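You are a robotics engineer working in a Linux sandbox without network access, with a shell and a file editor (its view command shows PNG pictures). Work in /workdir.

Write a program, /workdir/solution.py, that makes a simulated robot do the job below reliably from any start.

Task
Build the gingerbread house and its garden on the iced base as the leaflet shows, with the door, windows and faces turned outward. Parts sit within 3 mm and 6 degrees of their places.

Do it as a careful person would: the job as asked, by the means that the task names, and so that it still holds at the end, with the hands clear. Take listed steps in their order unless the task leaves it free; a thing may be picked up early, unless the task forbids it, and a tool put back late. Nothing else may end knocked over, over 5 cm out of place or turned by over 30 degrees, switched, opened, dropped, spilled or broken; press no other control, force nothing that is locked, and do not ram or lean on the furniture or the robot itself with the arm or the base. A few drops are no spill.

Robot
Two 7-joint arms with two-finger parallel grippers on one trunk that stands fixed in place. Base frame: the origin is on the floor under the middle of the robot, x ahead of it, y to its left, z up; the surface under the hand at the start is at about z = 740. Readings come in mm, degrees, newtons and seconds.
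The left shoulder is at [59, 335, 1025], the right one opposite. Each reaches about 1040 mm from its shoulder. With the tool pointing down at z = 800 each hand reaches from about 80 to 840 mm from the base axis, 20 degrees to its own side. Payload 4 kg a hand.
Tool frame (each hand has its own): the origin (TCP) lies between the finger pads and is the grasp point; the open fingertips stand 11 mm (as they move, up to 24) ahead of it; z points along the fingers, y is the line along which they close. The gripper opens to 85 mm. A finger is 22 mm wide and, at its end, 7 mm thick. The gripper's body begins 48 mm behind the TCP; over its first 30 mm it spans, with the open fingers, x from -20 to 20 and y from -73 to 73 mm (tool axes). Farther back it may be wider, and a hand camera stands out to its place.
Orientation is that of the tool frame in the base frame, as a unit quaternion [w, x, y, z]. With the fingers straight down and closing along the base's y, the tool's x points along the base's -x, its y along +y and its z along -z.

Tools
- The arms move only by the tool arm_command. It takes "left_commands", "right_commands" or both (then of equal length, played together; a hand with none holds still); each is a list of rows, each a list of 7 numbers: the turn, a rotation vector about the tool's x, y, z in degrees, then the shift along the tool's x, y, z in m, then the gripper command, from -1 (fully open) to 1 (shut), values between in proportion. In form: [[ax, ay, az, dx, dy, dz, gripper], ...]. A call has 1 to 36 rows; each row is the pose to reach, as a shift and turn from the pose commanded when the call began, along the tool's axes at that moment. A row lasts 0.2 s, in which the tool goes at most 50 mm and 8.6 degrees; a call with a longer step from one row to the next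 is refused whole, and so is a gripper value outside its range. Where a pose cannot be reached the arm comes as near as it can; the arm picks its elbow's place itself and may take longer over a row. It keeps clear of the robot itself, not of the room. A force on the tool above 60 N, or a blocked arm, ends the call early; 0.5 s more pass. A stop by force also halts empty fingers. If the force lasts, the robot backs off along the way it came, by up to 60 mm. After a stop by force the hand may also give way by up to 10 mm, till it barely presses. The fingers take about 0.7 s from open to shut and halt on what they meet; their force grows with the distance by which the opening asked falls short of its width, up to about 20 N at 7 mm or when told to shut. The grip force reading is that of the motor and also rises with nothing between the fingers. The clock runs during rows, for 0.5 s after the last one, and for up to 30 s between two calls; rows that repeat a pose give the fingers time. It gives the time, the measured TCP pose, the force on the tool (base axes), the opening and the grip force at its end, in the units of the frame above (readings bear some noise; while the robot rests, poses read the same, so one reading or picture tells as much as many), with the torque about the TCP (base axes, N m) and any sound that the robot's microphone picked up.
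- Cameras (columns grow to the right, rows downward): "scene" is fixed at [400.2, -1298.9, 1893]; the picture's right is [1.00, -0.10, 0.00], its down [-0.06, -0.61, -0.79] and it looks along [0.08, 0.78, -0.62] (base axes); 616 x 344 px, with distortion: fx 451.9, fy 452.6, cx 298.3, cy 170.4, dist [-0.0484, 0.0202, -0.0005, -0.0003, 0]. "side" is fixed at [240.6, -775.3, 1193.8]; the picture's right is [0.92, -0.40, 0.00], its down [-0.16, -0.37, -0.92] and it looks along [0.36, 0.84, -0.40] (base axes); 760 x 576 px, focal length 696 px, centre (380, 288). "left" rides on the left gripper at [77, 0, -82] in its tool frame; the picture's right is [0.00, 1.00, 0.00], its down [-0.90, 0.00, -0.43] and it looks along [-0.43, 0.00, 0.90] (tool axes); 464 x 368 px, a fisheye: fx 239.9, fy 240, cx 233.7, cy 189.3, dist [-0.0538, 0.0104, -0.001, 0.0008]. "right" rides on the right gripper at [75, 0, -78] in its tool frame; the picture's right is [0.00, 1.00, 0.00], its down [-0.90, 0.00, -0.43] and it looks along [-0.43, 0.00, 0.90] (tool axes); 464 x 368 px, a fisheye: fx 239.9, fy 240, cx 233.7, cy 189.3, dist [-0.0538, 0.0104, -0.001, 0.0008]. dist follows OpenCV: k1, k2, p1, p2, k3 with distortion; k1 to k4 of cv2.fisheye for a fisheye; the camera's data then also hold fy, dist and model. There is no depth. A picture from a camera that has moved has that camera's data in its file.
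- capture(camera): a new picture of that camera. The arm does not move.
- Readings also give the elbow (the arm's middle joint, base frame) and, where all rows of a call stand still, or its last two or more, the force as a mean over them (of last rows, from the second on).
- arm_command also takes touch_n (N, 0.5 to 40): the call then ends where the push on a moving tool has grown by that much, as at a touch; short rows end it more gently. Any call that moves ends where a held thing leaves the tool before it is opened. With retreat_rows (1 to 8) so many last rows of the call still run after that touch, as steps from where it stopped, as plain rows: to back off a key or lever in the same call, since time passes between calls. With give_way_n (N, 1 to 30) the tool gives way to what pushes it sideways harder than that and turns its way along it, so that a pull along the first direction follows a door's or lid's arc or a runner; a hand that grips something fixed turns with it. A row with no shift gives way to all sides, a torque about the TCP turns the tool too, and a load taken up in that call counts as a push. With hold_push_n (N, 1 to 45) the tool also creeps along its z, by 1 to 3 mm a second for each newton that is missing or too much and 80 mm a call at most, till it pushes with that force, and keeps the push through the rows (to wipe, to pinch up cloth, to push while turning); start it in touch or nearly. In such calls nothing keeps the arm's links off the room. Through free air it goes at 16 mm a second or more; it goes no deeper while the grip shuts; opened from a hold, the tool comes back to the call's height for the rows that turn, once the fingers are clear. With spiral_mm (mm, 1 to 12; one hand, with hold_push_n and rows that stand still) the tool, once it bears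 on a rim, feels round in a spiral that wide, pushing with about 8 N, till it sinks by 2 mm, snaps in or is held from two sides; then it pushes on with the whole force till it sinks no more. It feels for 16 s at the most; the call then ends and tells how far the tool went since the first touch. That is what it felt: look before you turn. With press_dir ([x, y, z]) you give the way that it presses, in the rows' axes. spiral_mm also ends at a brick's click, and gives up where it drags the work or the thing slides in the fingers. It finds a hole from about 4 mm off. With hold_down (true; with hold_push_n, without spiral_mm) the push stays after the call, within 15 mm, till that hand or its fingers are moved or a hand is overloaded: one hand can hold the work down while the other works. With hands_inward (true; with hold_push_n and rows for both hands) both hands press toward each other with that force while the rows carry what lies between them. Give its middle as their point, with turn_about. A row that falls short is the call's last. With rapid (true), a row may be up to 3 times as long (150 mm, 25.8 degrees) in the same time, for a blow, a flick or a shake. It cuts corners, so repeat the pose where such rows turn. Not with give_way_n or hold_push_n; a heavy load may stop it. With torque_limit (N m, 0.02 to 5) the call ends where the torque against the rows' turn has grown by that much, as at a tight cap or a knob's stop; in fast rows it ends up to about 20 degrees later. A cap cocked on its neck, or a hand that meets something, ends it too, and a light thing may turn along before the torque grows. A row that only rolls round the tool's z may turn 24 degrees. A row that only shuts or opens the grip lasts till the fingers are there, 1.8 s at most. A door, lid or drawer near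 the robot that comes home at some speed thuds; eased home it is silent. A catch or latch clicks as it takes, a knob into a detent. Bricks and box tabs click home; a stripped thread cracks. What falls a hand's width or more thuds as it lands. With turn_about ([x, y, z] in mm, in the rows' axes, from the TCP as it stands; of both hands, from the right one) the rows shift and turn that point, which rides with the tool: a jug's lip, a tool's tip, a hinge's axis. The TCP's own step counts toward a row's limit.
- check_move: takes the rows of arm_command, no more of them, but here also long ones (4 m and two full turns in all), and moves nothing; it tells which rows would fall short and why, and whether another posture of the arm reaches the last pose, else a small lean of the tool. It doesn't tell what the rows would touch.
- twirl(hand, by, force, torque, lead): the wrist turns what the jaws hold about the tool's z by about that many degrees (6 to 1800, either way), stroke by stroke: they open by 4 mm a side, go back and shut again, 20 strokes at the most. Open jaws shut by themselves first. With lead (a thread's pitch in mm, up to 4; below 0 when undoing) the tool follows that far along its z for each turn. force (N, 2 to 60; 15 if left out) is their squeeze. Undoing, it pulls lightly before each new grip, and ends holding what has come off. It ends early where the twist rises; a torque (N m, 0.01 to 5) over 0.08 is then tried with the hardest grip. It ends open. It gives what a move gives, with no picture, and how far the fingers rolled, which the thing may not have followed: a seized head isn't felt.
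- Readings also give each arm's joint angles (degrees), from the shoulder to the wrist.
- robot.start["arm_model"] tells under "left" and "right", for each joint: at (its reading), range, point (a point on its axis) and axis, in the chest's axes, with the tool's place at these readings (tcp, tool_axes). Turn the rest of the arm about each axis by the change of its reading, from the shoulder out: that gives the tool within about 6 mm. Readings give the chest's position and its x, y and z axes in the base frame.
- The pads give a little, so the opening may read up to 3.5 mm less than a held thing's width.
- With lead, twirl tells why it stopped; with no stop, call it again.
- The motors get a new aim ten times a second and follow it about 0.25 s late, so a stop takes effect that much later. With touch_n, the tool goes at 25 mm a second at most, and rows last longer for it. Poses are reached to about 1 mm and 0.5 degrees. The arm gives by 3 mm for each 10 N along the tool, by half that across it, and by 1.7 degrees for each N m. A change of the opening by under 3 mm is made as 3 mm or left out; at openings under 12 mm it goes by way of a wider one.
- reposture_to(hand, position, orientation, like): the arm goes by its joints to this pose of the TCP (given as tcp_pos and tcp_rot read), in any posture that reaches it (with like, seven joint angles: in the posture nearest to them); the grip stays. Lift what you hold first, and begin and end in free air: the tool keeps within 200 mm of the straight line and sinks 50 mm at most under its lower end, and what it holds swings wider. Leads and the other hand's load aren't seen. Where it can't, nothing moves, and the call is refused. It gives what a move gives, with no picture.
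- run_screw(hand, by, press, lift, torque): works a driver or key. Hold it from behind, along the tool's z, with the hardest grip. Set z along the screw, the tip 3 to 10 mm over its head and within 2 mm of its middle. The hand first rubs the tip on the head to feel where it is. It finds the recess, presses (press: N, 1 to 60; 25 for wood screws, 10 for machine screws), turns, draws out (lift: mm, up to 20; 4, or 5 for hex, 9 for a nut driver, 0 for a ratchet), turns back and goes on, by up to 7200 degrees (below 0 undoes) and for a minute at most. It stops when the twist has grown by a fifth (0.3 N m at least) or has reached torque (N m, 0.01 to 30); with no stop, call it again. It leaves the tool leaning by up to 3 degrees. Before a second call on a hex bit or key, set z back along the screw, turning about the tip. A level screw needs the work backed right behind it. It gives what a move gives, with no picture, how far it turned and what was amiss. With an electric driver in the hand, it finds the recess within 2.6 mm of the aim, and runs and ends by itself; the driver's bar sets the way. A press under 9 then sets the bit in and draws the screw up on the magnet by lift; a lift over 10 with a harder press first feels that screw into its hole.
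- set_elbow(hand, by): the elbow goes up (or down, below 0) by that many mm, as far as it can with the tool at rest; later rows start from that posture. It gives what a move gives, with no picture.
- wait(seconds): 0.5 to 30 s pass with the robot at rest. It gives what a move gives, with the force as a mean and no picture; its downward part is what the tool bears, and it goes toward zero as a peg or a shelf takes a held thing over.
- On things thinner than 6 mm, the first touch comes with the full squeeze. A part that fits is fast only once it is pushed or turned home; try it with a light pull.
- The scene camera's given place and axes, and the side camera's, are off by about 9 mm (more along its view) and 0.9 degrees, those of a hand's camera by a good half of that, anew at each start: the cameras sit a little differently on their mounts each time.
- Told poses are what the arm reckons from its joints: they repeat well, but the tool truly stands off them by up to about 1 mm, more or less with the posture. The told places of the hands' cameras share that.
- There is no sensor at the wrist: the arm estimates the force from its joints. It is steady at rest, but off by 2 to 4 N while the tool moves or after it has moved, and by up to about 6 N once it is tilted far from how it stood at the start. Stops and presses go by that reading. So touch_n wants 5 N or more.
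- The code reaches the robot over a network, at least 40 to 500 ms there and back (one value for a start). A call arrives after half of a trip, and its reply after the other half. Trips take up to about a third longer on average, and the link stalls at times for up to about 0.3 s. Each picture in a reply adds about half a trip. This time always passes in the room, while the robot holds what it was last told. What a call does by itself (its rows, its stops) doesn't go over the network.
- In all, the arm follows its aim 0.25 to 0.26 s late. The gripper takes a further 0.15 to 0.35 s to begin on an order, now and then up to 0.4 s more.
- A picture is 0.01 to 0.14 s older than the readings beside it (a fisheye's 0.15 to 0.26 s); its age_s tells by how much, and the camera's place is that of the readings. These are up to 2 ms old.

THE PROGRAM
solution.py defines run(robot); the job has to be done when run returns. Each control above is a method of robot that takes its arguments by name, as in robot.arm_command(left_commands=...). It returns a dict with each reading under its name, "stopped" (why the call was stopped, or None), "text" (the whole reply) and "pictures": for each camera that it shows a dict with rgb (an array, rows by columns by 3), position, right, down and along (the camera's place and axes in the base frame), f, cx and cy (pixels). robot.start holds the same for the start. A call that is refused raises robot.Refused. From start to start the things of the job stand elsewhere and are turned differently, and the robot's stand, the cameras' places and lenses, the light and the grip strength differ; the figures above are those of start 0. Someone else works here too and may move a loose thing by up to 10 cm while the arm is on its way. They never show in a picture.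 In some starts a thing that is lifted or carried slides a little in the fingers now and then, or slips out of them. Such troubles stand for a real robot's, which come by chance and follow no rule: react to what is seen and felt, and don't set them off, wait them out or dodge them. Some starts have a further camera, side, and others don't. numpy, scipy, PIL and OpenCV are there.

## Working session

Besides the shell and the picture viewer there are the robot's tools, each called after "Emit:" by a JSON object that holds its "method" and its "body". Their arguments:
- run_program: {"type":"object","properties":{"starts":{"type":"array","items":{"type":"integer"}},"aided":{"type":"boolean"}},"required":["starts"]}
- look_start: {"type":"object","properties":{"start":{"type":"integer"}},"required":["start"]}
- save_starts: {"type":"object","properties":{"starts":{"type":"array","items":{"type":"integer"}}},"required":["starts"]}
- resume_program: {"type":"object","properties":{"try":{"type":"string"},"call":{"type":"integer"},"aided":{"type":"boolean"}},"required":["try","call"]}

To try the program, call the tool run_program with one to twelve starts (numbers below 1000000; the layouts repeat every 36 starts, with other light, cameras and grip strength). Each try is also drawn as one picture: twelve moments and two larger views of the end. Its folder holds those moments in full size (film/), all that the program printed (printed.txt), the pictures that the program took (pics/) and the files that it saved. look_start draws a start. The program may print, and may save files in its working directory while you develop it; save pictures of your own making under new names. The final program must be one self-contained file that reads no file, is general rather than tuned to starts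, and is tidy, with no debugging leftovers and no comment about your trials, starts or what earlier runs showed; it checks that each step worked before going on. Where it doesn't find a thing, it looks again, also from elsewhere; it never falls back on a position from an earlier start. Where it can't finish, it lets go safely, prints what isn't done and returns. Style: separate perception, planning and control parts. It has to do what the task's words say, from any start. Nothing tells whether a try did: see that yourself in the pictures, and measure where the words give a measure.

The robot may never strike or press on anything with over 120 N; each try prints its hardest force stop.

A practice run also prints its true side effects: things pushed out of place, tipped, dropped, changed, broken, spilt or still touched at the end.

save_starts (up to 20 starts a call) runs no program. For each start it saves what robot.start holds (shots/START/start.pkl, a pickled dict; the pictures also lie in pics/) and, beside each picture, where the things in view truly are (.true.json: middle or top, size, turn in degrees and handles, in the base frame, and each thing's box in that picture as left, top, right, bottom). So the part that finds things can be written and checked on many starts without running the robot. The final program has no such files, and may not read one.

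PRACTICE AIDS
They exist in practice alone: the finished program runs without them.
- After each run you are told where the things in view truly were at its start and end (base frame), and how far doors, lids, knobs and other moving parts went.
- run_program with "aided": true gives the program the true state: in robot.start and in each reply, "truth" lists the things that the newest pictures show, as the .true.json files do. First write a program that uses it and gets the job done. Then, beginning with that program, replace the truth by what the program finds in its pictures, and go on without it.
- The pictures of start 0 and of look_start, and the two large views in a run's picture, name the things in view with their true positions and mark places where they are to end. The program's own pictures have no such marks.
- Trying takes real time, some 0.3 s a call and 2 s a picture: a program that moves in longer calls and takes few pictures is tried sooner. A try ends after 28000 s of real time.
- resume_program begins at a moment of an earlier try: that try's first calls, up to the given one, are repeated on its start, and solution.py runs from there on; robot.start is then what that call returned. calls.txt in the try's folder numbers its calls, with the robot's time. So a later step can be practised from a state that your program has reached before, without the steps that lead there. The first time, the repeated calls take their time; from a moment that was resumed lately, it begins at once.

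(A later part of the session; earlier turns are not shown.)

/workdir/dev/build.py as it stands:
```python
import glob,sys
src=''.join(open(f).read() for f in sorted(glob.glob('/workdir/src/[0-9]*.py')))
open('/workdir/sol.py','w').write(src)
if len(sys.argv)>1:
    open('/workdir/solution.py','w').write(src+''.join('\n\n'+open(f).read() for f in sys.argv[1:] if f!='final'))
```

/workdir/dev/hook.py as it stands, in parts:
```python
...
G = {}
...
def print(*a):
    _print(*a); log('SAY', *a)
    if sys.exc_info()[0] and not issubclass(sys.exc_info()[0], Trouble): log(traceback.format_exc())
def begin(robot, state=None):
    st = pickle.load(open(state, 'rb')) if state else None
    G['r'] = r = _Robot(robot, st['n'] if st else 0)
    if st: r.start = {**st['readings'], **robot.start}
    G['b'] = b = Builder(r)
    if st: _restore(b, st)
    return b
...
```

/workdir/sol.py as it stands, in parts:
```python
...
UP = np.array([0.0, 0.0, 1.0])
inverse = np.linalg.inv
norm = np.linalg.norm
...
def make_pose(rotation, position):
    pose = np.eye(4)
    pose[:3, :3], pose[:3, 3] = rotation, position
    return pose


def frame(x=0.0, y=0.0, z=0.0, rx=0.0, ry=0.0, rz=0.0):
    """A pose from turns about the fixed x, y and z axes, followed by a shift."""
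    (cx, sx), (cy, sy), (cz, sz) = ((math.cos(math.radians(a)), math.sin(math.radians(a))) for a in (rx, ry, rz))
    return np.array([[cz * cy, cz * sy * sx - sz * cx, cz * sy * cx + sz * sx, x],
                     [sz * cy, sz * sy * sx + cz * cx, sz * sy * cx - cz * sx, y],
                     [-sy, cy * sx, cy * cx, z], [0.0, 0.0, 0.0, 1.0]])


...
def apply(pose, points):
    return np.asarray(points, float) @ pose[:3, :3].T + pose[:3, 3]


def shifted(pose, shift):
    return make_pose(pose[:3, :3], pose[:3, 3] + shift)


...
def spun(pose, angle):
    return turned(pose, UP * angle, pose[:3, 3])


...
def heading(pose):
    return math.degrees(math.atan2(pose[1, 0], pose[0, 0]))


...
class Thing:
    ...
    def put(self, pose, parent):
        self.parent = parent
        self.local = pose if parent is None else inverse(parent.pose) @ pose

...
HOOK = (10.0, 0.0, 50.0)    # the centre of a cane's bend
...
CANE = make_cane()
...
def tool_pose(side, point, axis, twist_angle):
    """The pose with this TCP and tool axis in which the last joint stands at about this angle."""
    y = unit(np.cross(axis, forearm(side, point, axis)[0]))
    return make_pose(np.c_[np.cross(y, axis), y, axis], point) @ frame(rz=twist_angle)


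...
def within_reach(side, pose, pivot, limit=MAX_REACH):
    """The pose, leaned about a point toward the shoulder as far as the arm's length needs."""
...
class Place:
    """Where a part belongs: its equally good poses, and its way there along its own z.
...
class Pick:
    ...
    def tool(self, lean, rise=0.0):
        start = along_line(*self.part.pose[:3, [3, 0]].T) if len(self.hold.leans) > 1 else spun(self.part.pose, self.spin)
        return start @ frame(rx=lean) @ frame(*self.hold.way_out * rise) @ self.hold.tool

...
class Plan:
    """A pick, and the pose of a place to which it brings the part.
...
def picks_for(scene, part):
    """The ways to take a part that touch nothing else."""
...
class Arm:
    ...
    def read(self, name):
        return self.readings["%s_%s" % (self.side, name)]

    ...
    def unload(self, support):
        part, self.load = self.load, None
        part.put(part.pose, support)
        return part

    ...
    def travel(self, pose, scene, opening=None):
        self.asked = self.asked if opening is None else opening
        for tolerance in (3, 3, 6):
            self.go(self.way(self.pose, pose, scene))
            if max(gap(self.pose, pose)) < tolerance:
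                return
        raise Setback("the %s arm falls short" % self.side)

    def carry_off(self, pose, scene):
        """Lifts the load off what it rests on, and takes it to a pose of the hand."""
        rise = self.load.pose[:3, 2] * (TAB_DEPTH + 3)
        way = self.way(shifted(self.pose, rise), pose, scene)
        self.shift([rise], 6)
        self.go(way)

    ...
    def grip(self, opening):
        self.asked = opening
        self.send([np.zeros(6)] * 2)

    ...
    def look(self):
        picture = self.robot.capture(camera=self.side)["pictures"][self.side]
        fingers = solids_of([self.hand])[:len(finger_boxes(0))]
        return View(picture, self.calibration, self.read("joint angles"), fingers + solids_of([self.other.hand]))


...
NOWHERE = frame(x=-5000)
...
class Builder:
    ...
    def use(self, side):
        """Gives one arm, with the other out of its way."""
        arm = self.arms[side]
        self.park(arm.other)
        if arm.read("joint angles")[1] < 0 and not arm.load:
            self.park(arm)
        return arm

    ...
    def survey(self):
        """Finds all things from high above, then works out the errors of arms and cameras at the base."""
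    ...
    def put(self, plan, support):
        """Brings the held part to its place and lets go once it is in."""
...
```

Emit:
{"method": "run_program", "body": {"starts": [156,157,158,159,160,161,162,163,164,165,166,167]}}

```text
start 156: the program ran to its end; ended at 1098 s after 440 calls; force stops 0; side effects: none; picture: runs/084_start156/film.png
truly, at the start (base frame, mm): iced gingerbread base middle [554.0, 72.0, 756.0], turned -99.0 degrees; gingerbread wall middle [598.0, 386.0, 783.0], turned -92.0 degrees; gingerbread wall middle [646.0, 384.0, 783.0], turned -92.0 degrees; gingerbread door gable middle [694.0, 382.0, 813.0], turned -92.0 degrees; gingerbread window gable middle [742.0, 381.0, 813.0], turned -92.0 degrees; gingerbread fence middle [618.0, -200.0, 770.0], turned -83.0 degrees; gingerbread fence middle [631.0, -304.0, 770.0], turned -83.0 degrees; gingerbread man middle [680.0, -175.0, 787.0], turned -83.0 degrees; snowman cookie middle [690.0, -249.0, 781.0], turned -83.0 degrees; forked tree cookie middle [747.0, -184.0, 790.0], turned -83.0 degrees; pointed tree cookie middle [760.0, -288.0, 794.0], turned -83.0 degrees; gingerbread roof middle [434.0, 357.0, 753.0], turned -101.0 degrees; candy cane middle [679.0, -330.0, 784.0], turned -83.0 degrees; gingerbread roof middle [417.0, -205.0, 753.0], turned -88.0 degrees; candy cane middle [719.0, -325.0, 784.0], turned -83.0 degrees; candle holder middle [547.0, -485.0, 766.0], turned -90.0 degrees
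truly, at the end (base frame, mm): iced gingerbread base middle [432.0, 121.0, 748.0], turned -110.0 degrees; gingerbread wall middle [459.0, 90.0, 793.0], turned -21.0 degrees; gingerbread wall middle [494.0, 184.0, 793.0], turned 159.0 degrees; gingerbread door gable middle [429.0, 155.0, 811.0], turned -110.0 degrees; gingerbread window gable middle [523.0, 119.0, 811.0], turned 70.0 degrees; gingerbread fence middle [384.0, 255.0, 768.0], turned -111.0 degrees; gingerbread fence middle [308.0, 52.0, 768.0], turned -110.0 degrees; gingerbread man middle [351.0, 108.0, 785.0], turned -110.0 degrees; snowman cookie middle [363.0, 35.0, 779.0], turned -111.0 degrees; forked tree cookie middle [443.0, 6.0, 788.0], turned -110.0 degrees; pointed tree cookie middle [443.0, 6.0, 804.0], turned -20.0 degrees; gingerbread roof middle [493.0, 183.0, 854.0], turned 69.0 degrees; candy cane middle [358.0, 150.0, 782.0], turned -111.0 degrees; gingerbread roof middle [458.0, 91.0, 854.0], turned -111.0 degrees; candy cane middle [383.0, 215.0, 782.0], turned 70.0 degrees; peppermint stick middle [475.0, 137.0, 884.0], turned -111.0 degrees

start 157: the program ran to its end; ended at 1018 s after 383 calls; force stops 0; side effects: none; picture: runs/084_start157/film.png
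truly, at the start (base frame, mm): iced gingerbread base middle [523.0, 41.0, 748.0], turned 179.0 degrees; gingerbread wall middle [625.0, 342.0, 783.0], turned -90.0 degrees; gingerbread wall middle [673.0, 342.0, 783.0], turned -90.0 degrees; gingerbread door gable middle [721.0, 342.0, 813.0], turned -90.0 degrees; gingerbread window gable middle [769.0, 342.0, 813.0], turned -90.0 degrees; gingerbread fence middle [634.0, -247.0, 770.0], turned -87.0 degrees; gingerbread fence middle [639.0, -350.0, 770.0], turned -87.0 degrees; gingerbread man middle [699.0, -226.0, 787.0], turned -87.0 degrees; snowman cookie middle [702.0, -300.0, 781.0], turned -87.0 degrees; forked tree cookie middle [764.0, -240.0, 790.0], turned -87.0 degrees; pointed tree cookie middle [769.0, -344.0, 794.0], turned -87.0 degrees; gingerbread roof middle [362.0, 385.0, 753.0], turned 114.0 degrees; candy cane middle [686.0, -381.0, 784.0], turned -87.0 degrees; gingerbread roof middle [477.0, -164.0, 753.0], turned 95.0 degrees; candy cane middle [726.0, -379.0, 784.0], turned -87.0 degrees; peppermint stick middle [521.0, 230.0, 745.0], turned 162.0 degrees
truly, at the end (base frame, mm): iced gingerbread base middle [493.0, 31.0, 748.0], turned 178.0 degrees; gingerbread wall middle [472.0, -3.0, 793.0], turned -92.0 degrees; gingerbread wall middle [573.0, -6.0, 793.0], turned 88.0 degrees; gingerbread door gable middle [524.0, 45.0, 811.0], turned 179.0 degrees; gingerbread window gable middle [521.0, -55.0, 811.0], turned -1.0 degrees; gingerbread fence middle [604.0, 120.0, 768.0], turned 179.0 degrees; gingerbread fence middle [387.0, 126.0, 768.0], turned 178.0 degrees; gingerbread man middle [455.0, 104.0, 785.0], turned 179.0 degrees; snowman cookie middle [389.0, 69.0, 779.0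], turned 178.0 degrees; forked tree cookie middle [387.0, -16.0, 788.0], turned 178.0 degrees; pointed tree cookie middle [388.0, -16.0, 804.0], turned -92.0 degrees; gingerbread roof middle [572.0, -6.0, 854.0], turned -2.0 degrees; candy cane middle [497.0, 110.0, 782.0], turned -179.0 degrees; gingerbread roof middle [473.0, -4.0, 854.0], turned 178.0 degrees; candy cane middle [566.0, 108.0, 782.0], turned -2.0 degrees; peppermint stick middle [522.0, -4.0, 884.0], turned 178.0 degrees
Setback: the first roof slipped out of the hand.

start 158: the program ran to its end; ended at 828 s after 367 calls; force stops 0; side effects: none; picture: runs/084_start158/film.png
truly, at the start (base frame, mm): iced gingerbread base middle [448.0, 12.0, 748.0], turned 98.0 degrees; gingerbread wall middle [662.0, 334.0, 783.0], turned -91.0 degrees; gingerbread wall middle [710.0, 334.0, 783.0], turned -91.0 degrees; gingerbread door gable middle [758.0, 333.0, 813.0], turned -91.0 degrees; gingerbread window gable middle [805.0, 332.0, 813.0], turned -91.0 degrees; gingerbread fence middle [660.0, -315.0, 770.0], turned -83.0 degrees; gingerbread fence middle [672.0, -418.0, 770.0], turned -83.0 degrees; gingerbread man middle [722.0, -289.0, 787.0], turned -83.0 degrees; snowman cookie middle [731.0, -364.0, 781.0], turned -83.0 degrees; forked tree cookie middle [789.0, -299.0, 790.0], turned -83.0 degrees; pointed tree cookie middle [801.0, -403.0, 794.0], turned -83.0 degrees; gingerbread roof middle [467.0, 296.0, 753.0], turned 167.0 degrees; candy cane middle [721.0, -445.0, 784.0], turned -83.0 degrees; gingerbread roof middle [492.0, -266.0, 753.0], turned -22.0 degrees; candy cane middle [761.0, -440.0, 784.0], turned -83.0 degrees; peppermint stick middle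 [625.0, 54.0, 745.0], turned 138.0 degrees
truly, at the end (base frame, mm): iced gingerbread base middle [448.0, 12.0, 748.0], turned 98.0 degrees; gingerbread wall middle [425.0, -72.0, 793.0], turned 9.0 degrees; gingerbread wall middle [411.0, 26.0, 793.0], turned -171.0 degrees; gingerbread door gable middle [468.0, -16.0, 811.0], turned 98.0 degrees; gingerbread window gable middle [369.0, -31.0, 811.0], turned -82.0 degrees; gingerbread fence middle [524.0, 132.0, 768.0], turned 98.0 degrees; gingerbread fence middle [556.0, -81.0, 768.0], turned 98.0 degrees; gingerbread man middle [514.0, 62.0, 785.0], turned 99.0 degrees; snowman cookie middle [467.0, 121.0, 779.0], turned 98.0 degrees; forked tree cookie middle [384.0, 108.0, 788.0], turned 98.0 degrees; pointed tree cookie middle [384.0, 108.0, 804.0], turned 8.0 degrees; gingerbread roof middle [411.0, 25.0, 854.0], turned 98.0 degrees; candy cane middle [526.0, 22.0, 782.0], turned 102.0 degrees; gingerbread roof middle [426.0, -72.0, 854.0], turned -82.0 degrees; candy cane middle [538.0, -45.0, 782.0], turned -81.0 degrees; peppermint stick middle [418.0, -23.0, 884.0], turned 98.0 degrees

start 159: the program ran to its end; ended at 864 s after 339 calls; force stops 0; side effects: none; picture: runs/084_start159/film.png
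truly, at the start (base frame, mm): iced gingerbread base middle [533.0, 75.0, 748.0], turned 4.0 degrees; gingerbread wall middle [602.0, 369.0, 783.0], turned -89.0 degrees; gingerbread wall middle [650.0, 371.0, 783.0], turned -89.0 degrees; gingerbread door gable middle [698.0, 372.0, 813.0], turned -89.0 degrees; gingerbread window gable middle [746.0, 373.0, 813.0], turned -89.0 degrees; gingerbread fence middle [632.0, -203.0, 770.0], turned -90.0 degrees; gingerbread fence middle [632.0, -307.0, 770.0], turned -90.0 degrees; gingerbread man middle [697.0, -185.0, 787.0], turned -90.0 degrees; snowman cookie middle [697.0, -260.0, 781.0], turned -90.0 degrees; forked tree cookie middle [762.0, -203.0, 790.0], turned -90.0 degrees; pointed tree cookie middle [762.0, -307.0, 794.0], turned -90.0 degrees; gingerbread roof middle [493.0, 337.0, 753.0], turned 176.0 degrees; candy cane middle [677.0, -339.0, 784.0], turned -90.0 degrees; gingerbread roof middle [473.0, -226.0, 753.0], turned 127.0 degrees; candy cane middle [717.0, -339.0, 784.0], turned -90.0 degrees; peppermint stick middle [559.0, 115.0, 761.0], turned -55.0 degrees
truly, at the end (base frame, mm): iced gingerbread base middle [533.0, 75.0, 748.0], turned 4.0 degrees; gingerbread wall middle [450.0, 104.0, 793.0], turned -86.0 degrees; gingerbread wall middle [550.0, 111.0, 793.0], turned 94.0 degrees; gingerbread door gable middle [504.0, 58.0, 811.0], turned 4.0 degrees; gingerbread window gable middle [497.0, 158.0, 811.0], turned -176.0 degrees; gingerbread fence middle [431.0, -24.0, 768.0], turned 4.0 degrees; gingerbread fence middle [647.0, -10.0, 768.0], turned 4.0 degrees; gingerbread man middle [577.0, 6.0, 785.0], turned 3.0 degrees; snowman cookie middle [639.0, 47.0, 779.0], turned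 4.0 degrees; forked tree cookie middle [633.0, 132.0, 788.0], turned 4.0 degrees; pointed tree cookie middle [633.0, 132.0, 804.0], turned 94.0 degrees; gingerbread roof middle [550.0, 112.0, 854.0], turned 4.0 degrees; candy cane middle [536.0, -5.0, 782.0], turned 4.0 degrees; gingerbread roof middle [452.0, 105.0, 854.0], turned -176.0 degrees; candy cane middle [468.0, -10.0, 782.0], turned -176.0 degrees; peppermint stick middle [501.0, 109.0, 884.0], turned 4.0 degrees

start 160: the program ran to its end; ended at 797 s after 330 calls; force stops 0; side effects: none; picture: runs/084_start160/film.png
truly, at the start (base frame, mm): iced gingerbread base middle [553.0, 46.0, 748.0], turned 19.0 degrees; gingerbread wall middle [628.0, 378.0, 783.0], turned -89.0 degrees; gingerbread wall middle [676.0, 378.0, 783.0], turned -89.0 degrees; gingerbread door gable middle [724.0, 379.0, 813.0], turned -89.0 degrees; gingerbread window gable middle [772.0, 380.0, 813.0], turned -89.0 degrees; gingerbread fence middle [627.0, -255.0, 770.0], turned -91.0 degrees; gingerbread fence middle [625.0, -359.0, 770.0], turned -91.0 degrees; gingerbread man middle [692.0, -238.0, 787.0], turned -91.0 degrees; snowman cookie middle [691.0, -313.0, 781.0], turned -91.0 degrees; forked tree cookie middle [757.0, -257.0, 790.0], turned -91.0 degrees; pointed tree cookie middle [755.0, -361.0, 794.0], turned -91.0 degrees; gingerbread roof middle [479.0, 351.0, 753.0], turned 41.0 degrees; candy cane middle [670.0, -392.0, 784.0], turned -91.0 degrees; gingerbread roof middle [459.0, -308.0, 753.0], turned 136.0 degrees; candy cane middle [710.0, -393.0, 784.0], turned -91.0 degrees; peppermint stick middle [740.0, 28.0, 757.0], turned -118.0 degrees
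truly, at the end (base frame, mm): iced gingerbread base middle [553.0, 46.0, 748.0], turned 19.0 degrees; gingerbread wall middle [466.0, 54.0, 793.0], turned -71.0 degrees; gingerbread wall middle [560.0, 87.0, 793.0], turned 109.0 degrees; gingerbread door gable middle [529.0, 23.0, 811.0], turned 19.0 degrees; gingerbread window gable middle [497.0, 117.0, 811.0], turned -161.0 degrees; gingerbread fence middle [481.0, -76.0, 768.0], turned 19.0 degrees; gingerbread fence middle [684.0, -6.0, 768.0], turned 19.0 degrees; gingerbread man middle [614.0, -9.0, 785.0], turned 19.0 degrees; snowman cookie middle [664.0, 47.0, 779.0], turned 19.0 degrees; forked tree cookie middle [636.0, 128.0, 788.0], turned 19.0 degrees; pointed tree cookie middle [636.0, 127.0, 804.0], turned 110.0 degrees; gingerbread roof middle [559.0, 86.0, 854.0], turned 19.0 degrees; candy cane middle [578.0, -30.0, 782.0], turned 19.0 degrees; gingerbread roof middle [467.0, 54.0, 854.0], turned -161.0 degrees; candy cane middle [512.0, -52.0, 782.0], turned -161.0 degrees; peppermint stick middle [513.0, 70.0, 884.0], turned 19.0 degrees

start 161: the program ran to its end; ended at 1649 s after 654 calls; force stops 0; side effects: none; picture: runs/084_start161/film.png
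truly, at the start (base frame, mm): iced gingerbread base middle [455.0, 25.0, 755.0], turned 167.0 degrees; gingerbread wall middle [620.0, 383.0, 783.0], turned -88.0 degrees; gingerbread wall middle [668.0, 385.0, 783.0], turned -88.0 degrees; gingerbread door gable middle [716.0, 387.0, 813.0], turned -88.0 degrees; gingerbread window gable middle [764.0, 389.0, 813.0], turned -88.0 degrees; gingerbread fence middle [642.0, -264.0, 770.0], turned -74.0 degrees; gingerbread fence middle [670.0, -364.0, 770.0], turned -74.0 degrees; gingerbread man middle [699.0, -229.0, 787.0], turned -74.0 degrees; snowman cookie middle [720.0, -301.0, 781.0], turned -74.0 degrees; forked tree cookie middle [767.0, -229.0, 790.0], turned -74.0 degrees; pointed tree cookie middle [795.0, -329.0, 794.0], turned -74.0 degrees; gingerbread roof middle [482.0, 385.0, 753.0], turned -121.0 degrees; candy cane middle [722.0, -383.0, 784.0], turned -74.0 degrees; gingerbread roof middle [402.0, -226.0, 753.0], turned -80.0 degrees; candy cane middle [761.0, -372.0, 784.0], turned -74.0 degrees; candle holder middle [547.0, -595.0, 766.0], turned -90.0 degrees
truly, at the end (base frame, mm): iced gingerbread base middle [527.0, -14.0, 748.0], turned 166.0 degrees; gingerbread wall middle [499.0, -44.0, 793.0], turned -104.0 degrees; gingerbread wall middle [596.0, -67.0, 793.0], turned 76.0 degrees; gingerbread door gable middle [559.0, -7.0, 811.0], turned 166.0 degrees; gingerbread window gable middle [535.0, -104.0, 811.0], turned -14.0 degrees; gingerbread fence middle [443.0, 101.0, 768.0], turned 166.0 degrees; gingerbread fence middle [653.0, 50.0, 768.0], turned 166.0 degrees; gingerbread man middle [505.0, 65.0, 785.0], turned 166.0 degrees; snowman cookie middle [433.0, 45.0,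 779.0], turned 166.0 degrees; forked tree cookie middle [413.0, -38.0, 788.0], turned 166.0 degrees; pointed tree cookie middle [412.0, -39.0, 804.0], turned -103.0 degrees; gingerbread roof middle [595.0, -68.0, 854.0], turned -14.0 degrees; candy cane middle [547.0, 62.0, 782.0], turned 170.0 degrees; gingerbread roof middle [499.0, -44.0, 854.0], turned 166.0 degrees; candy cane middle [614.0, 46.0, 782.0], turned -14.0 degrees; peppermint stick middle [547.0, -56.0, 884.0], turned -14.0 degrees
Setback: the hand missed the peppermint stick.
Setback: the peppermint stick was not in its place.

start 162: the program ran to its end; ended at 752 s after 326 calls; force stops 0; side effects: none; picture: runs/084_start162/film.png
truly, at the start (base frame, mm): iced gingerbread base middle [620.0, 22.0, 748.0], turned -95.0 degrees; gingerbread wall middle [663.0, 321.0, 783.0], turned -95.0 degrees; gingerbread wall middle [711.0, 317.0, 783.0], turned -95.0 degrees; gingerbread door gable middle [759.0, 314.0, 813.0], turned -95.0 degrees; gingerbread window gable middle [806.0, 310.0, 813.0], turned -95.0 degrees; gingerbread fence middle [670.0, -209.0, 770.0], turned -98.0 degrees; gingerbread fence middle [655.0, -312.0, 770.0], turned -98.0 degrees; gingerbread man middle [737.0, -201.0, 787.0], turned -98.0 degrees; snowman cookie middle [726.0, -275.0, 781.0], turned -98.0 degrees; forked tree cookie middle [798.0, -228.0, 790.0], turned -98.0 degrees; pointed tree cookie middle [784.0, -330.0, 794.0], turned -98.0 degrees; gingerbread roof middle [458.0, 333.0, 753.0], turned -122.0 degrees; candy cane middle [695.0, -351.0, 784.0], turned -98.0 degrees; gingerbread roof middle [446.0, -252.0, 753.0], turned 99.0 degrees; candy cane middle [735.0,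 -356.0, 784.0], turned -98.0 degrees; peppermint stick middle [612.0, 183.0, 762.0], turned 120.0 degrees
truly, at the end (base frame, mm): iced gingerbread base middle [620.0, 22.0, 748.0], turned -95.0 degrees; gingerbread wall middle [654.0, 0.0, 793.0], turned -5.0 degrees; gingerbread wall middle [662.0, 99.0, 793.0], turned 175.0 degrees; gingerbread door gable middle [608.0, 53.0, 811.0], turned -95.0 degrees; gingerbread window gable middle [708.0, 45.0, 811.0], turned 85.0 degrees; gingerbread fence middle [519.0, -79.0, 768.0], turned -94.0 degrees; gingerbread fence middle [537.0, 137.0, 768.0], turned -95.0 degrees; gingerbread man middle [545.0, -12.0, 785.0], turned -95.0 degrees; snowman cookie middle [576.0, -80.0, 779.0], turned -95.0 degrees; forked tree cookie middle [661.0, -86.0, 788.0], turned -95.0 degrees; pointed tree cookie middle [660.0, -86.0, 804.0], turned -5.0 degrees; gingerbread roof middle [653.0, 0.0, 854.0], turned -95.0 degrees; candy cane middle [541.0, 30.0, 782.0], turned -95.0 degrees; gingerbread roof middle [663.0, 98.0, 854.0], turned 85.0 degrees; candy cane middle [547.0, 99.0, 782.0], turned 86.0 degrees; peppermint stick middle [659.0, 49.0, 884.0], turned 85.0 degrees
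Setback: the peppermint stick slipped out of the hand.

start 163: the program ran to its end; ended at 810 s after 335 calls; force stops 0; side effects: none; picture: runs/084_start163/film.png
truly, at the start (base frame, mm): iced gingerbread base middle [441.0, 45.0, 748.0], turned 16.0 degrees; gingerbread wall middle [567.0, 396.0, 783.0], turned -92.0 degrees; gingerbread wall middle [615.0, 394.0, 783.0], turned -92.0 degrees; gingerbread door gable middle [663.0, 392.0, 813.0], turned -92.0 degrees; gingerbread window gable middle [711.0, 390.0, 813.0], turned -92.0 degrees; gingerbread fence middle [674.0, -233.0, 770.0], turned -93.0 degrees; gingerbread fence middle [668.0, -336.0, 770.0], turned -93.0 degrees; gingerbread man middle [740.0, -218.0, 787.0], turned -93.0 degrees; snowman cookie middle [735.0, -293.0, 781.0], turned -93.0 degrees; forked tree cookie middle [804.0, -240.0, 790.0], turned -93.0 degrees; pointed tree cookie middle [798.0, -344.0, 794.0], turned -93.0 degrees; gingerbread roof middle [394.0, 332.0, 753.0], turned -93.0 degrees; candy cane middle [711.0, -372.0, 784.0], turned -93.0 degrees; gingerbread roof middle [426.0, -252.0, 753.0], turned -133.0 degrees; candy cane middle [751.0, -374.0, 784.0], turned -93.0 degrees; peppermint stick middle [637.0, 177.0, 745.0], turned -113.0 degrees
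truly, at the end (base frame, mm): iced gingerbread base middle [441.0, 45.0, 748.0], turned 16.0 degrees; gingerbread wall middle [353.0, 56.0, 793.0], turned -74.0 degrees; gingerbread wall middle [450.0, 84.0, 793.0], turned 107.0 degrees; gingerbread door gable middle [416.0, 22.0, 811.0], turned 16.0 degrees; gingerbread window gable middle [387.0, 118.0, 811.0], turned -164.0 degrees; gingerbread fence middle [570.0, -13.0, 768.0], turned 16.0 degrees; gingerbread fence middle [363.0, -74.0, 768.0], turned 16.0 degrees; gingerbread man middle [499.0, -13.0, 785.0], turned 16.0 degrees; snowman cookie middle [551.0, 41.0, 779.0], turned 16.0 degrees; forked tree cookie middle [527.0, 123.0, 788.0], turned 16.0 degrees; pointed tree cookie middle [527.0, 124.0, 804.0], turned -74.0 degrees; gingerbread roof middle [354.0, 56.0, 854.0], turned -164.0 degrees; candy cane middle [461.0, -32.0, 782.0], turned 17.0 degrees; gingerbread roof middle [449.0, 84.0, 854.0], turned 16.0 degrees; candy cane middle [395.0, -52.0, 782.0], turned -163.0 degrees; peppermint stick middle [401.0, 71.0, 884.0], turned -164.0 degrees
Setback: the peppermint stick has moved.

start 164: the program ran to its end; ended at 1061 s after 445 calls; force stops 0; side effects: none; picture: runs/084_start164/film.png
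truly, at the start (base frame, mm): iced gingerbread base middle [469.0, 29.0, 755.0], turned -176.0 degrees; gingerbread wall middle [625.0, 292.0, 783.0], turned -90.0 degrees; gingerbread wall middle [673.0, 292.0, 783.0], turned -90.0 degrees; gingerbread door gable middle [721.0, 292.0, 813.0], turned -90.0 degrees; gingerbread window gable middle [769.0, 292.0, 813.0], turned -90.0 degrees; gingerbread fence middle [632.0, -253.0, 770.0], turned -90.0 degrees; gingerbread fence middle [632.0, -357.0, 770.0], turned -90.0 degrees; gingerbread man middle [697.0, -235.0, 787.0], turned -90.0 degrees; snowman cookie middle [697.0, -310.0, 781.0], turned -90.0 degrees; forked tree cookie middle [762.0, -253.0, 790.0], turned -90.0 degrees; pointed tree cookie middle [762.0, -357.0, 794.0], turned -90.0 degrees; gingerbread roof middle [411.0, 217.0, 753.0], turned 90.0 degrees; candy cane middle [677.0, -389.0, 784.0], turned -90.0 degrees; gingerbread roof middle [478.0, -287.0, 753.0], turned -68.0 degrees; candy cane middle [717.0, -389.0, 784.0], turned -90.0 degrees; peppermint stick middle [541.0, -44.0, 745.0], turned -178.0 degrees
truly, at the end (base frame, mm): iced gingerbread base middle [433.0, -53.0, 748.0], turned 177.0 degrees; gingerbread wall middle [412.0, -87.0, 793.0], turned -93.0 degrees; gingerbread wall middle [511.0, -92.0, 793.0], turned 87.0 degrees; gingerbread door gable middle [464.0, -39.0, 811.0], turned 177.0 degrees; gingerbread window gable middle [459.0, -139.0, 811.0], turned -3.0 degrees; gingerbread fence middle [330.0, 45.0, 768.0], turned 177.0 degrees; gingerbread fence middle [545.0, 34.0, 768.0], turned 177.0 degrees; gingerbread man middle [397.0, 21.0, 785.0], turned 177.0 degrees; snowman cookie middle [330.0, -12.0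, 779.0], turned 177.0 degrees; forked tree cookie middle [326.0, -97.0, 788.0], turned 177.0 degrees; pointed tree cookie middle [326.0, -96.0, 804.0], turned -93.0 degrees; gingerbread roof middle [511.0, -91.0, 854.0], turned -3.0 degrees; candy cane middle [439.0, 27.0, 782.0], turned 177.0 degrees; gingerbread roof middle [413.0, -87.0, 854.0], turned 177.0 degrees; candy cane middle [507.0, 24.0, 782.0], turned -3.0 degrees; peppermint stick middle [462.0, -88.0, 884.0], turned 177.0 degrees

start 165: the program ran to its end; ended at 658 s after 290 calls; force stops 0; side effects: none; picture: runs/084_start165/film.png
truly, at the start (base frame, mm): iced gingerbread base middle [499.0, -2.0, 748.0], turned 6.0 degrees; gingerbread wall middle [646.0, 343.0, 783.0], turned -92.0 degrees; gingerbread wall middle [694.0, 341.0, 783.0], turned -92.0 degrees; gingerbread door gable middle [742.0, 339.0, 813.0], turned -92.0 degrees; gingerbread window gable middle [790.0, 337.0, 813.0], turned -92.0 degrees; gingerbread fence middle [669.0, -232.0, 770.0], turned -87.0 degrees; gingerbread fence middle [674.0, -336.0, 770.0], turned -87.0 degrees; gingerbread man middle [733.0, -211.0, 787.0], turned -87.0 degrees; snowman cookie middle [737.0, -286.0, 781.0], turned -87.0 degrees; forked tree cookie middle [799.0, -226.0, 790.0], turned -87.0 degrees; pointed tree cookie middle [804.0, -330.0, 794.0], turned -87.0 degrees; gingerbread roof middle [481.0, 213.0, 753.0], turned 74.0 degrees; candy cane middle [720.0, -367.0, 784.0], turned -87.0 degrees; gingerbread roof middle [486.0, -284.0, 753.0], turned -103.0 degrees; candy cane middle [760.0, -365.0, 784.0], turned -87.0 degrees; peppermint stick middle [744.0, 95.0, 745.0], turned 180.0 degrees
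truly, at the end (base frame, mm): iced gingerbread base middle [499.0, -2.0, 748.0], turned 6.0 degrees; gingerbread wall middle [416.0, 25.0, 793.0], turned -84.0 degrees; gingerbread wall middle [516.0, 34.0, 793.0], turned 96.0 degrees; gingerbread door gable middle [471.0, -20.0, 811.0], turned 6.0 degrees; gingerbread window gable middle [461.0, 80.0, 811.0], turned -174.0 degrees; gingerbread fence middle [616.0, -83.0, 768.0], turned 6.0 degrees; gingerbread fence middle [401.0, -105.0, 768.0], turned 6.0 degrees; gingerbread man middle [546.0, -70.0, 785.0], turned 6.0 degrees; snowman cookie middle [607.0, -26.0, 779.0], turned 6.0 degrees; forked tree cookie middle [598.0, 58.0, 788.0], turned 6.0 degrees; pointed tree cookie middle [598.0, 59.0, 804.0], turned -84.0 degrees; gingerbread roof middle [417.0, 25.0, 854.0], turned -174.0 degrees; candy cane middle [720.0, -368.0, 783.0], turned -87.0 degrees; gingerbread roof middle [515.0, 35.0, 854.0], turned 6.0 degrees; candy cane middle [528.0, -151.0, 744.0], turned -76.0 degrees; peppermint stick middle [466.0, 29.0, 884.0], turned 6.0 degrees
Stopped: the rear cane has fallen over. Not done: right cane, left cane.

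start 166: the program ran to its end; ended at 774 s after 335 calls; force stops 0; side effects: none; picture: runs/084_start166/film.png
truly, at the start (base frame, mm): iced gingerbread base middle [482.0, -42.0, 748.0], turned -179.0 degrees; gingerbread wall middle [620.0, 299.0, 783.0], turned -91.0 degrees; gingerbread wall middle [668.0, 299.0, 783.0], turned -91.0 degrees; gingerbread door gable middle [716.0, 298.0, 813.0], turned -91.0 degrees; gingerbread window gable middle [763.0, 297.0, 813.0], turned -91.0 degrees; gingerbread fence middle [633.0, -284.0, 770.0], turned -85.0 degrees; gingerbread fence middle [642.0, -387.0, 770.0], turned -85.0 degrees; gingerbread man middle [696.0, -260.0, 787.0], turned -85.0 degrees; snowman cookie middle [703.0, -335.0, 781.0], turned -85.0 degrees; forked tree cookie middle [763.0, -273.0, 790.0], turned -85.0 degrees; pointed tree cookie middle [772.0, -376.0, 794.0], turned -85.0 degrees; gingerbread roof middle [471.0, 322.0, 753.0], turned -42.0 degrees; candy cane middle [690.0, -416.0, 784.0], turned -85.0 degrees; gingerbread roof middle [490.0, -308.0, 753.0], turned 76.0 degrees; candy cane middle [730.0, -412.0, 784.0], turned -85.0 degrees; peppermint stick middle [514.0, 123.0, 745.0], turned -54.0 degrees
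truly, at the end (base frame, mm): iced gingerbread base middle [482.0, -42.0, 748.0], turned -179.0 degrees; gingerbread wall middle [463.0, -78.0, 793.0], turned -88.0 degrees; gingerbread wall middle [563.0, -76.0, 793.0], turned 91.0 degrees; gingerbread door gable middle [512.0, -27.0, 811.0], turned -179.0 degrees; gingerbread window gable middle [514.0, -127.0, 811.0], turned 1.0 degrees; gingerbread fence middle [371.0, 47.0, 768.0], turned -179.0 degrees; gingerbread fence middle [588.0, 52.0, 768.0], turned -179.0 degrees; gingerbread man middle [440.0, 28.0, 785.0], turned -179.0 degrees; snowman cookie middle [376.0, -10.0, 779.0], turned -178.0 degrees; forked tree cookie middle [377.0, -95.0, 788.0], turned -179.0 degrees; pointed tree cookie middle [378.0, -94.0, 804.0], turned -88.0 degrees; gingerbread roof middle [562.0, -76.0, 854.0], turned 1.0 degrees; candy cane middle [481.0, 38.0, 782.0], turned -179.0 degrees; gingerbread roof middle [464.0, -77.0, 854.0], turned -179.0 degrees; candy cane middle [550.0, 39.0, 782.0], turned 1.0 degrees; peppermint stick middle [513.0, -77.0, 884.0], turned 1.0 degrees
Setback: the first roof was not in its place.

start 167: the program ran to its end; ended at 929 s after 401 calls; force stops 0; side effects: none; picture: runs/084_start167/film.png
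truly, at the start (base frame, mm): iced gingerbread base middle [692.0, 140.0, 748.0], turned -92.0 degrees; gingerbread wall middle [657.0, 448.0, 783.0], turned -98.0 degrees; gingerbread wall middle [704.0, 441.0, 783.0], turned -98.0 degrees; gingerbread door gable middle [752.0, 434.0, 813.0], turned -98.0 degrees; gingerbread window gable middle [799.0, 428.0, 813.0], turned -98.0 degrees; gingerbread fence middle [677.0, -121.0, 770.0], turned -94.0 degrees; gingerbread fence middle [671.0, -224.0, 770.0], turned -94.0 degrees; gingerbread man middle [743.0, -107.0, 787.0], turned -94.0 degrees; snowman cookie middle [738.0, -182.0, 781.0], turned -94.0 degrees; forked tree cookie middle [807.0, -129.0, 790.0], turned -94.0 degrees; pointed tree cookie middle [800.0, -233.0, 794.0], turned -94.0 degrees; gingerbread roof middle [512.0, 403.0, 753.0], turned -142.0 degrees; candy cane middle [713.0, -260.0, 784.0], turned -94.0 degrees; gingerbread roof middle [412.0, -158.0, 753.0], turned -18.0 degrees; candy cane middle [753.0, -262.0, 784.0], turned -94.0 degrees; peppermint stick middle [615.0, 107.0, 761.0], turned 5.0 degrees
truly, at the end (base frame, mm): iced gingerbread base middle [620.0, 115.0, 748.0], turned -92.0 degrees; gingerbread wall middle [656.0, 94.0, 793.0], turned -2.0 degrees; gingerbread wall middle [658.0, 194.0, 793.0], turned 178.0 degrees; gingerbread door gable middle [607.0, 145.0, 811.0], turned -92.0 degrees; gingerbread window gable middle [707.0, 142.0, 811.0], turned 88.0 degrees; gingerbread fence middle [531.0, 227.0, 768.0], turned -92.0 degrees; gingerbread fence middle [525.0, 11.0, 768.0], turned -92.0 degrees; gingerbread man middle [547.0, 77.0, 785.0], turned -92.0 degrees; snowman cookie middle [582.0, 12.0, 779.0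], turned -92.0 degrees; forked tree cookie middle [667.0, 9.0, 788.0], turned -92.0 degrees; pointed tree cookie middle [667.0, 10.0, 804.0], turned -1.0 degrees; gingerbread roof middle [655.0, 95.0, 854.0], turned -92.0 degrees; candy cane middle [540.0, 188.0, 782.0], turned 97.0 degrees; gingerbread roof middle [658.0, 193.0, 854.0], turned 88.0 degrees; candy cane middle [540.0, 119.0, 782.0], turned -92.0 degrees; peppermint stick middle [658.0, 144.0, 884.0], turned 88.0 degrees
Setback: the left cane does not sit in its place.
The left cane could not be confirmed in its place.
```

```bash
cd /workdir; ls runs/084_start165 runs/084_start165/pics | tail -22; tail -14 runs/084_start165/calls.txt; grep -l "24\.5" dev/ed*.py; ls -t dev/*.bak src/*.bak 2>/dev/null | head; grep -h "29, 2[0-9]" runs/*/solution.py | sort | uniq -c
```

```text
274_right.json
274_right.png
278_right.json
278_right.png
280_right.json
280_right.png
290_right.json
290_right.png
293_right.json
293_right.png
297_right.json
297_right.png
299_right.json
299_right.png
310_right.json
310_right.png
313_right.json
313_right.png
319_right.json
319_right.png
322_right.json
322_right.png
277 622.7 s arm_command
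278 626.1 s arm_command
279 626.1 s capture
280 632.3 s arm_command
281 633.5 s arm_command
282 633.6 s capture
283 634.8 s arm_command
284 638.0 s arm_command
285 639.5 s arm_command
286 641.2 s arm_command
287 645.0 s arm_command
288 649.8 s arm_command
289 652.6 s arm_command
290 657.6 s arm_command
    119     return [Hold(frame(10.2, shift, 57 - abs(tilt) / 9, rx=tilt) @ frame(rz=turn), 12, 29, 24.5, 6,
      1     return [Hold(frame(10.7, shift, 53 - abs(tilt) / 9, rx=tilt) @ frame(rz=turn), 12, 29, 24.5, 6,
     14     return [Hold(frame(10.7, shift, 56 - abs(tilt) / 9, rx=tilt) @ frame(rz=turn), 12, 29, 24.5, 6,
```

View /workdir/runs/084_start165/film.png

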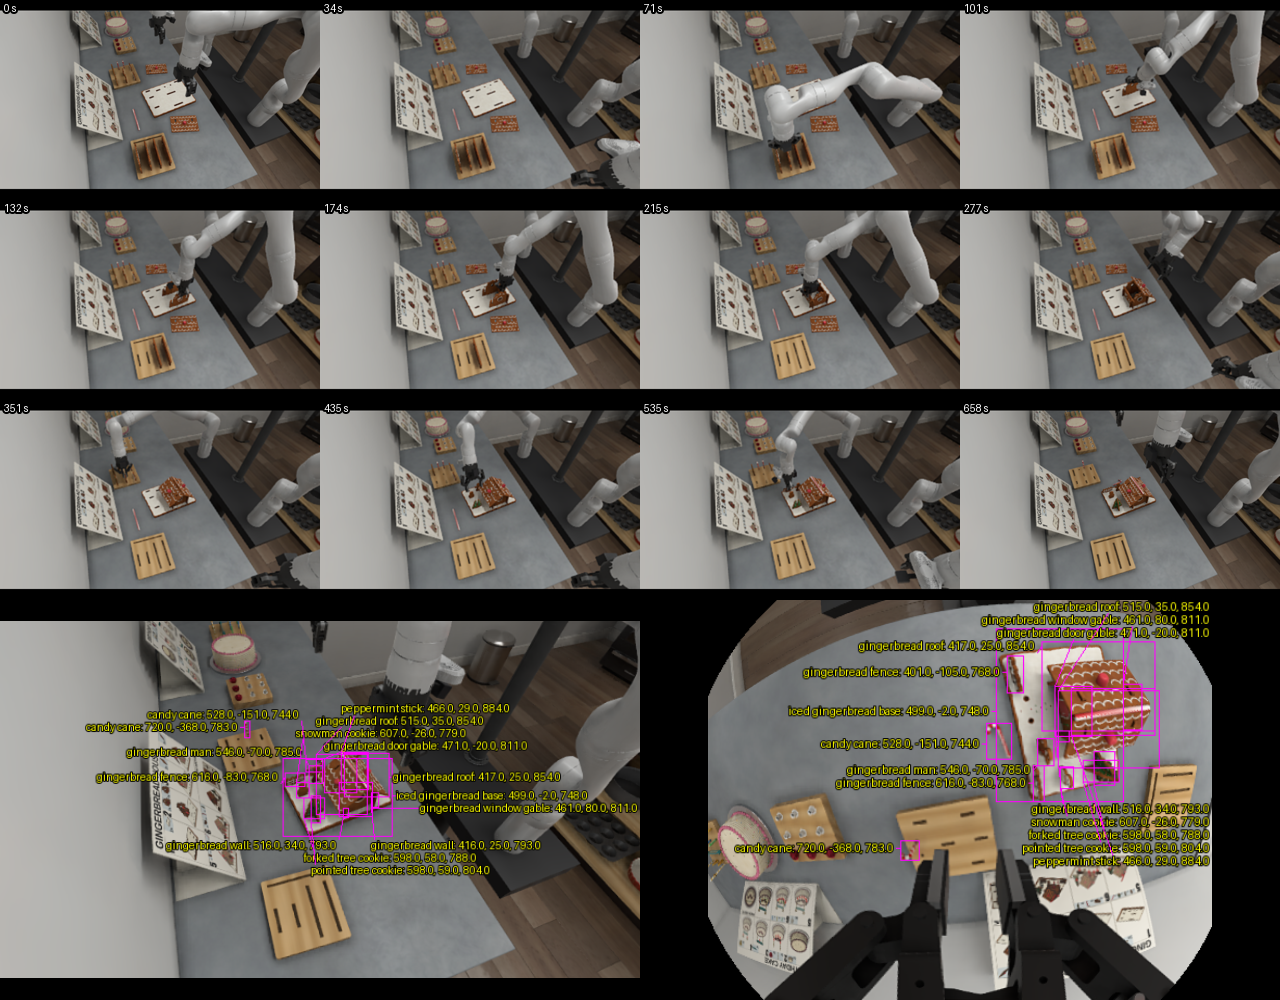

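```bash
cd /workdir && python - <<'E'
from PIL import Image
import glob
def sheet(run,n,out):
    fs=sorted(glob.glob(run+'/pics/*_[rl]*.png'))[-n:]
    W=Image.new('RGB',(464*3,368*((n+2)//3)))
    for k,f in enumerate(fs): W.paste(Image.open(f),(464*(k%3),368*(k//3)))
    W.save(out); print(fs)
sheet('runs/084_start165',3,'v/a.png')
E
tail -32 runs/084_start165/calls.txt | tr '\n' ';'; echo; tail -80 runs/084_start167/calls.txt | tr '\n' ';' | sed 's/arm_command/a/g'
```

```text
['runs/084_start165/pics/313_right.png', 'runs/084_start165/pics/319_right.png', 'runs/084_start165/pics/322_right.png']
259 582.6 s capture;260 586.2 s arm_command;261 586.3 s capture;262 587.6 s arm_command;263 591.1 s arm_command;264 592.5 s arm_command;265 593.8 s arm_command;266 595.2 s arm_command;267 596.6 s arm_command;268 598.3 s arm_command;269 602.7 s arm_command;270 603.7 s arm_command;271 603.7 s capture;272 605.7 s arm_command;273 612.9 s arm_command;274 613.0 s capture;275 614.5 s arm_command;276 616.5 s arm_command;277 622.7 s arm_command;278 626.1 s arm_command;279 626.1 s capture;280 632.3 s arm_command;281 633.5 s arm_command;282 633.6 s capture;283 634.8 s arm_command;284 638.0 s arm_command;285 639.5 s arm_command;286 641.2 s arm_command;287 645.0 s arm_command;288 649.8 s arm_command;289 652.6 s arm_command;290 657.6 s arm_command;
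322 793.1 s a;323 794.6 s a;324 796.6 s a;325 797.9 s a;326 798.0 s capture;327 799.4 s a;328 802.7 s a;329 804.1 s a;330 806.2 s a;331 811.1 s a;332 815.4 s a;333 816.4 s a;334 816.5 s capture;335 818.8 s a;336 820.6 s a;337 820.8 s capture;338 821.1 s capture;339 822.5 s a;340 822.7 s capture;341 824.2 s a;342 825.6 s a;343 827.7 s a;344 830.7 s a;345 830.8 s capture;346 833.2 s a;347 833.4 s capture;348 836.3 s a;349 836.5 s capture;350 839.0 s a;351 839.1 s capture;352 840.4 s a;353 843.7 s a;354 845.1 s a;355 846.6 s a;356 847.8 s a;357 848.9 s a;358 849.0 s capture;359 851.3 s a;360 853.4 s a;361 853.5 s capture;362 854.0 s capture;363 855.4 s a;364 855.6 s capture;365 857.1 s a;366 859.1 s a;367 862.8 s a;368 863.0 s capture;369 865.1 s a;370 865.2 s capture;371 868.1 s a;372 868.3 s capture;373 874.2 s a;374 876.5 s a;375 876.6 s capture;376 878.0 s a;377 881.3 s a;378 882.7 s a;379 886.0 s a;380 887.4 s a;381 889.3 s a;382 894.1 s a;383 895.6 s a;384 895.7 s capture;385 897.1 s a;386 900.4 s a;387 901.8 s a;388 903.6 s a;389 908.5 s a;390 909.5 s a;391 909.7 s capture;392 912.0 s a;393 913.9 s a;394 914.0 s capture;395 914.5 s capture;396 916.1 s a;397 918.2 s a;398 922.2 s a;399 922.4 s capture;400 925.5 s a;401 929.2 s a;
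```

View /workdir/v/a.png

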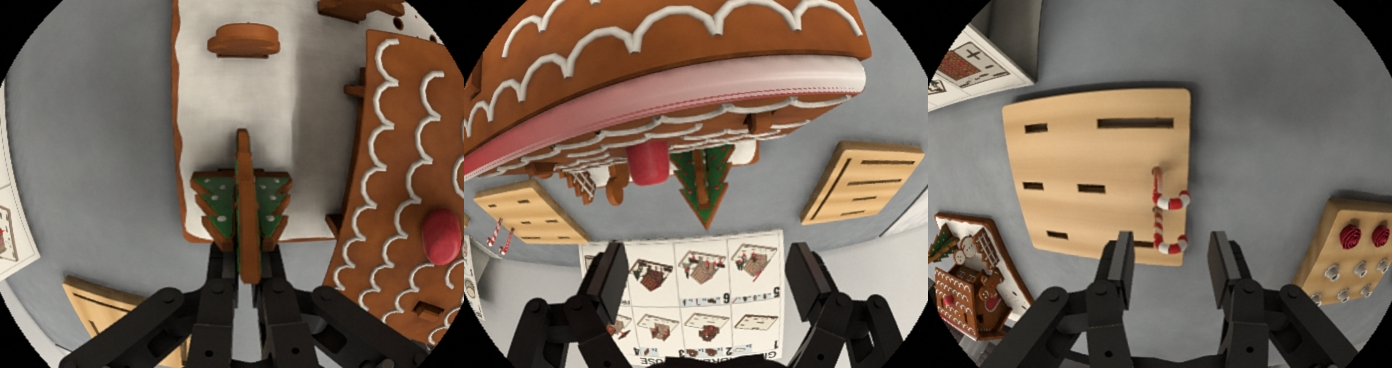

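```bash
cd /workdir && sed -n 80,100p dev/hook.py | cut -c1-200; cat dev/m_all.py; cat > dev/m_cane.py <<'E'
def main(robot):
    b = begin(robot)
    b.survey()
    canes = [t for t in b.scene if t.model is CANE][::-1]
    def tr(cane):
        c = apply(cane.pose, CANE.middle)
        t = min((t for t in G['r'].truth if 'cane' in t['name']), key=lambda t: norm(np.array(t['centre']) - c), default=None)
        return (99, 99, 99) if t is None else ((t['yaw'] - heading(cane.pose) + 180) % 360 - 180, t['tilt'], t['centre'][2] - c[2])
    trials = [(27.0, 2.5), (26.0, 2.5), (24.5, 2.5), (27.5, -2.5), (26.0, -2.5), (24.5, -2.5), (22.5, 2.5)]
    cane = canes.pop(0)
    for sq, mis in trials:
        try:
            rack = cane.parent
            pick = min((p for p in picks_for(b.scene, cane) if not p.spin), key=lambda p: p.cost)
            pick.hold.squeezed = sq
            arm = b.use(pick.side)
            arm.travel(within_reach(arm.side, pick.tool(0, 55), pick.tool(0, 55)[:3, 3]), b.scene, 41); arm.look()
            cane.put(spun(cane.pose, tr(cane)[0] - mis), rack)
            local = make_pose(frame(rz=heading(cane.local))[:3, :3], cane.local[:3, 3])
            b.pick(pick)
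            row = []
            def note():
                arm.look(); row.append('%5.1f/%.0f/%.1f(%.1f %.1f)' % (*tr(cane), arm.opening, arm.read('finger_force')))
            note()
            home = shifted(arm.pose, UP * 20)
            away = tool_pose(arm.side, np.array([500.0, -120.0, 900.0]), -UP, np.clip(arm.twist + 70, -140, 140))
            try:
                arm.carry_off(away, b.scene); note()
                arm.travel(home, b.scene); note()
                robot.wait(seconds=5); note()
            finally:
                print('TRIAL', sq, mis, *row)
            t = tr(cane)[0]
            hook = cane.pose @ frame(*HOOK); cane.put(hook @ frame(rz=t) @ inverse(frame(*HOOK)), arm)
            b.put(Plan(pick, Place('old place', CANE, [local], 9, 9, 1.0), local), rack)
        except Trouble as e:
            print('trouble', e)
            for a in b.arms.values():
                if a.load: a.unload(None); a.grip(60)
            if not canes: break
            cane.put(NOWHERE, None); cane = canes.pop(0)
E
python dev/build.py dev/hook.py dev/m_cane.py && python -c "import solution"
```

```text
_wrap(Builder, 'check', after=_after_check)
def _mark(what):
    def f(b, *a):
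        pickle.dump(_state(b), open('s%03d.pkl' % G['r'].n, 'wb')); log(what, 'call', G['r'].n, *[({k: to_step(t @ FINGERS_DOWN).round() for k, t in x.tools.items()}, x.shift.round()) for x in a if is
    return f
_wrap(Builder, 'move_base', before=_mark('PUSH'))
_wrap(Arm, 'heave', after=lambda r, arm, shift: log('  heaved', G['r'].n, [(a.pose[:3, 3], a.read('ft_force')) for a in (arm, arm.other)]))
_print = print
def print(*a):
    _print(*a); log('SAY', *a)
    if sys.exc_info()[0] and not issubclass(sys.exc_info()[0], Trouble): log(traceback.format_exc())
def begin(robot, state=None):
    st = pickle.load(open(state, 'rb')) if state else None
    G['r'] = r = _Robot(robot, st['n'] if st else 0)
    if st: r.start = {**st['readings'], **robot.start}
    G['b'] = b = Builder(r)
    if st: _restore(b, st)
    return b
def run(robot):
    t0 = time.time()
    try: main(robot)
def main(robot):
    begin(robot).build()
```

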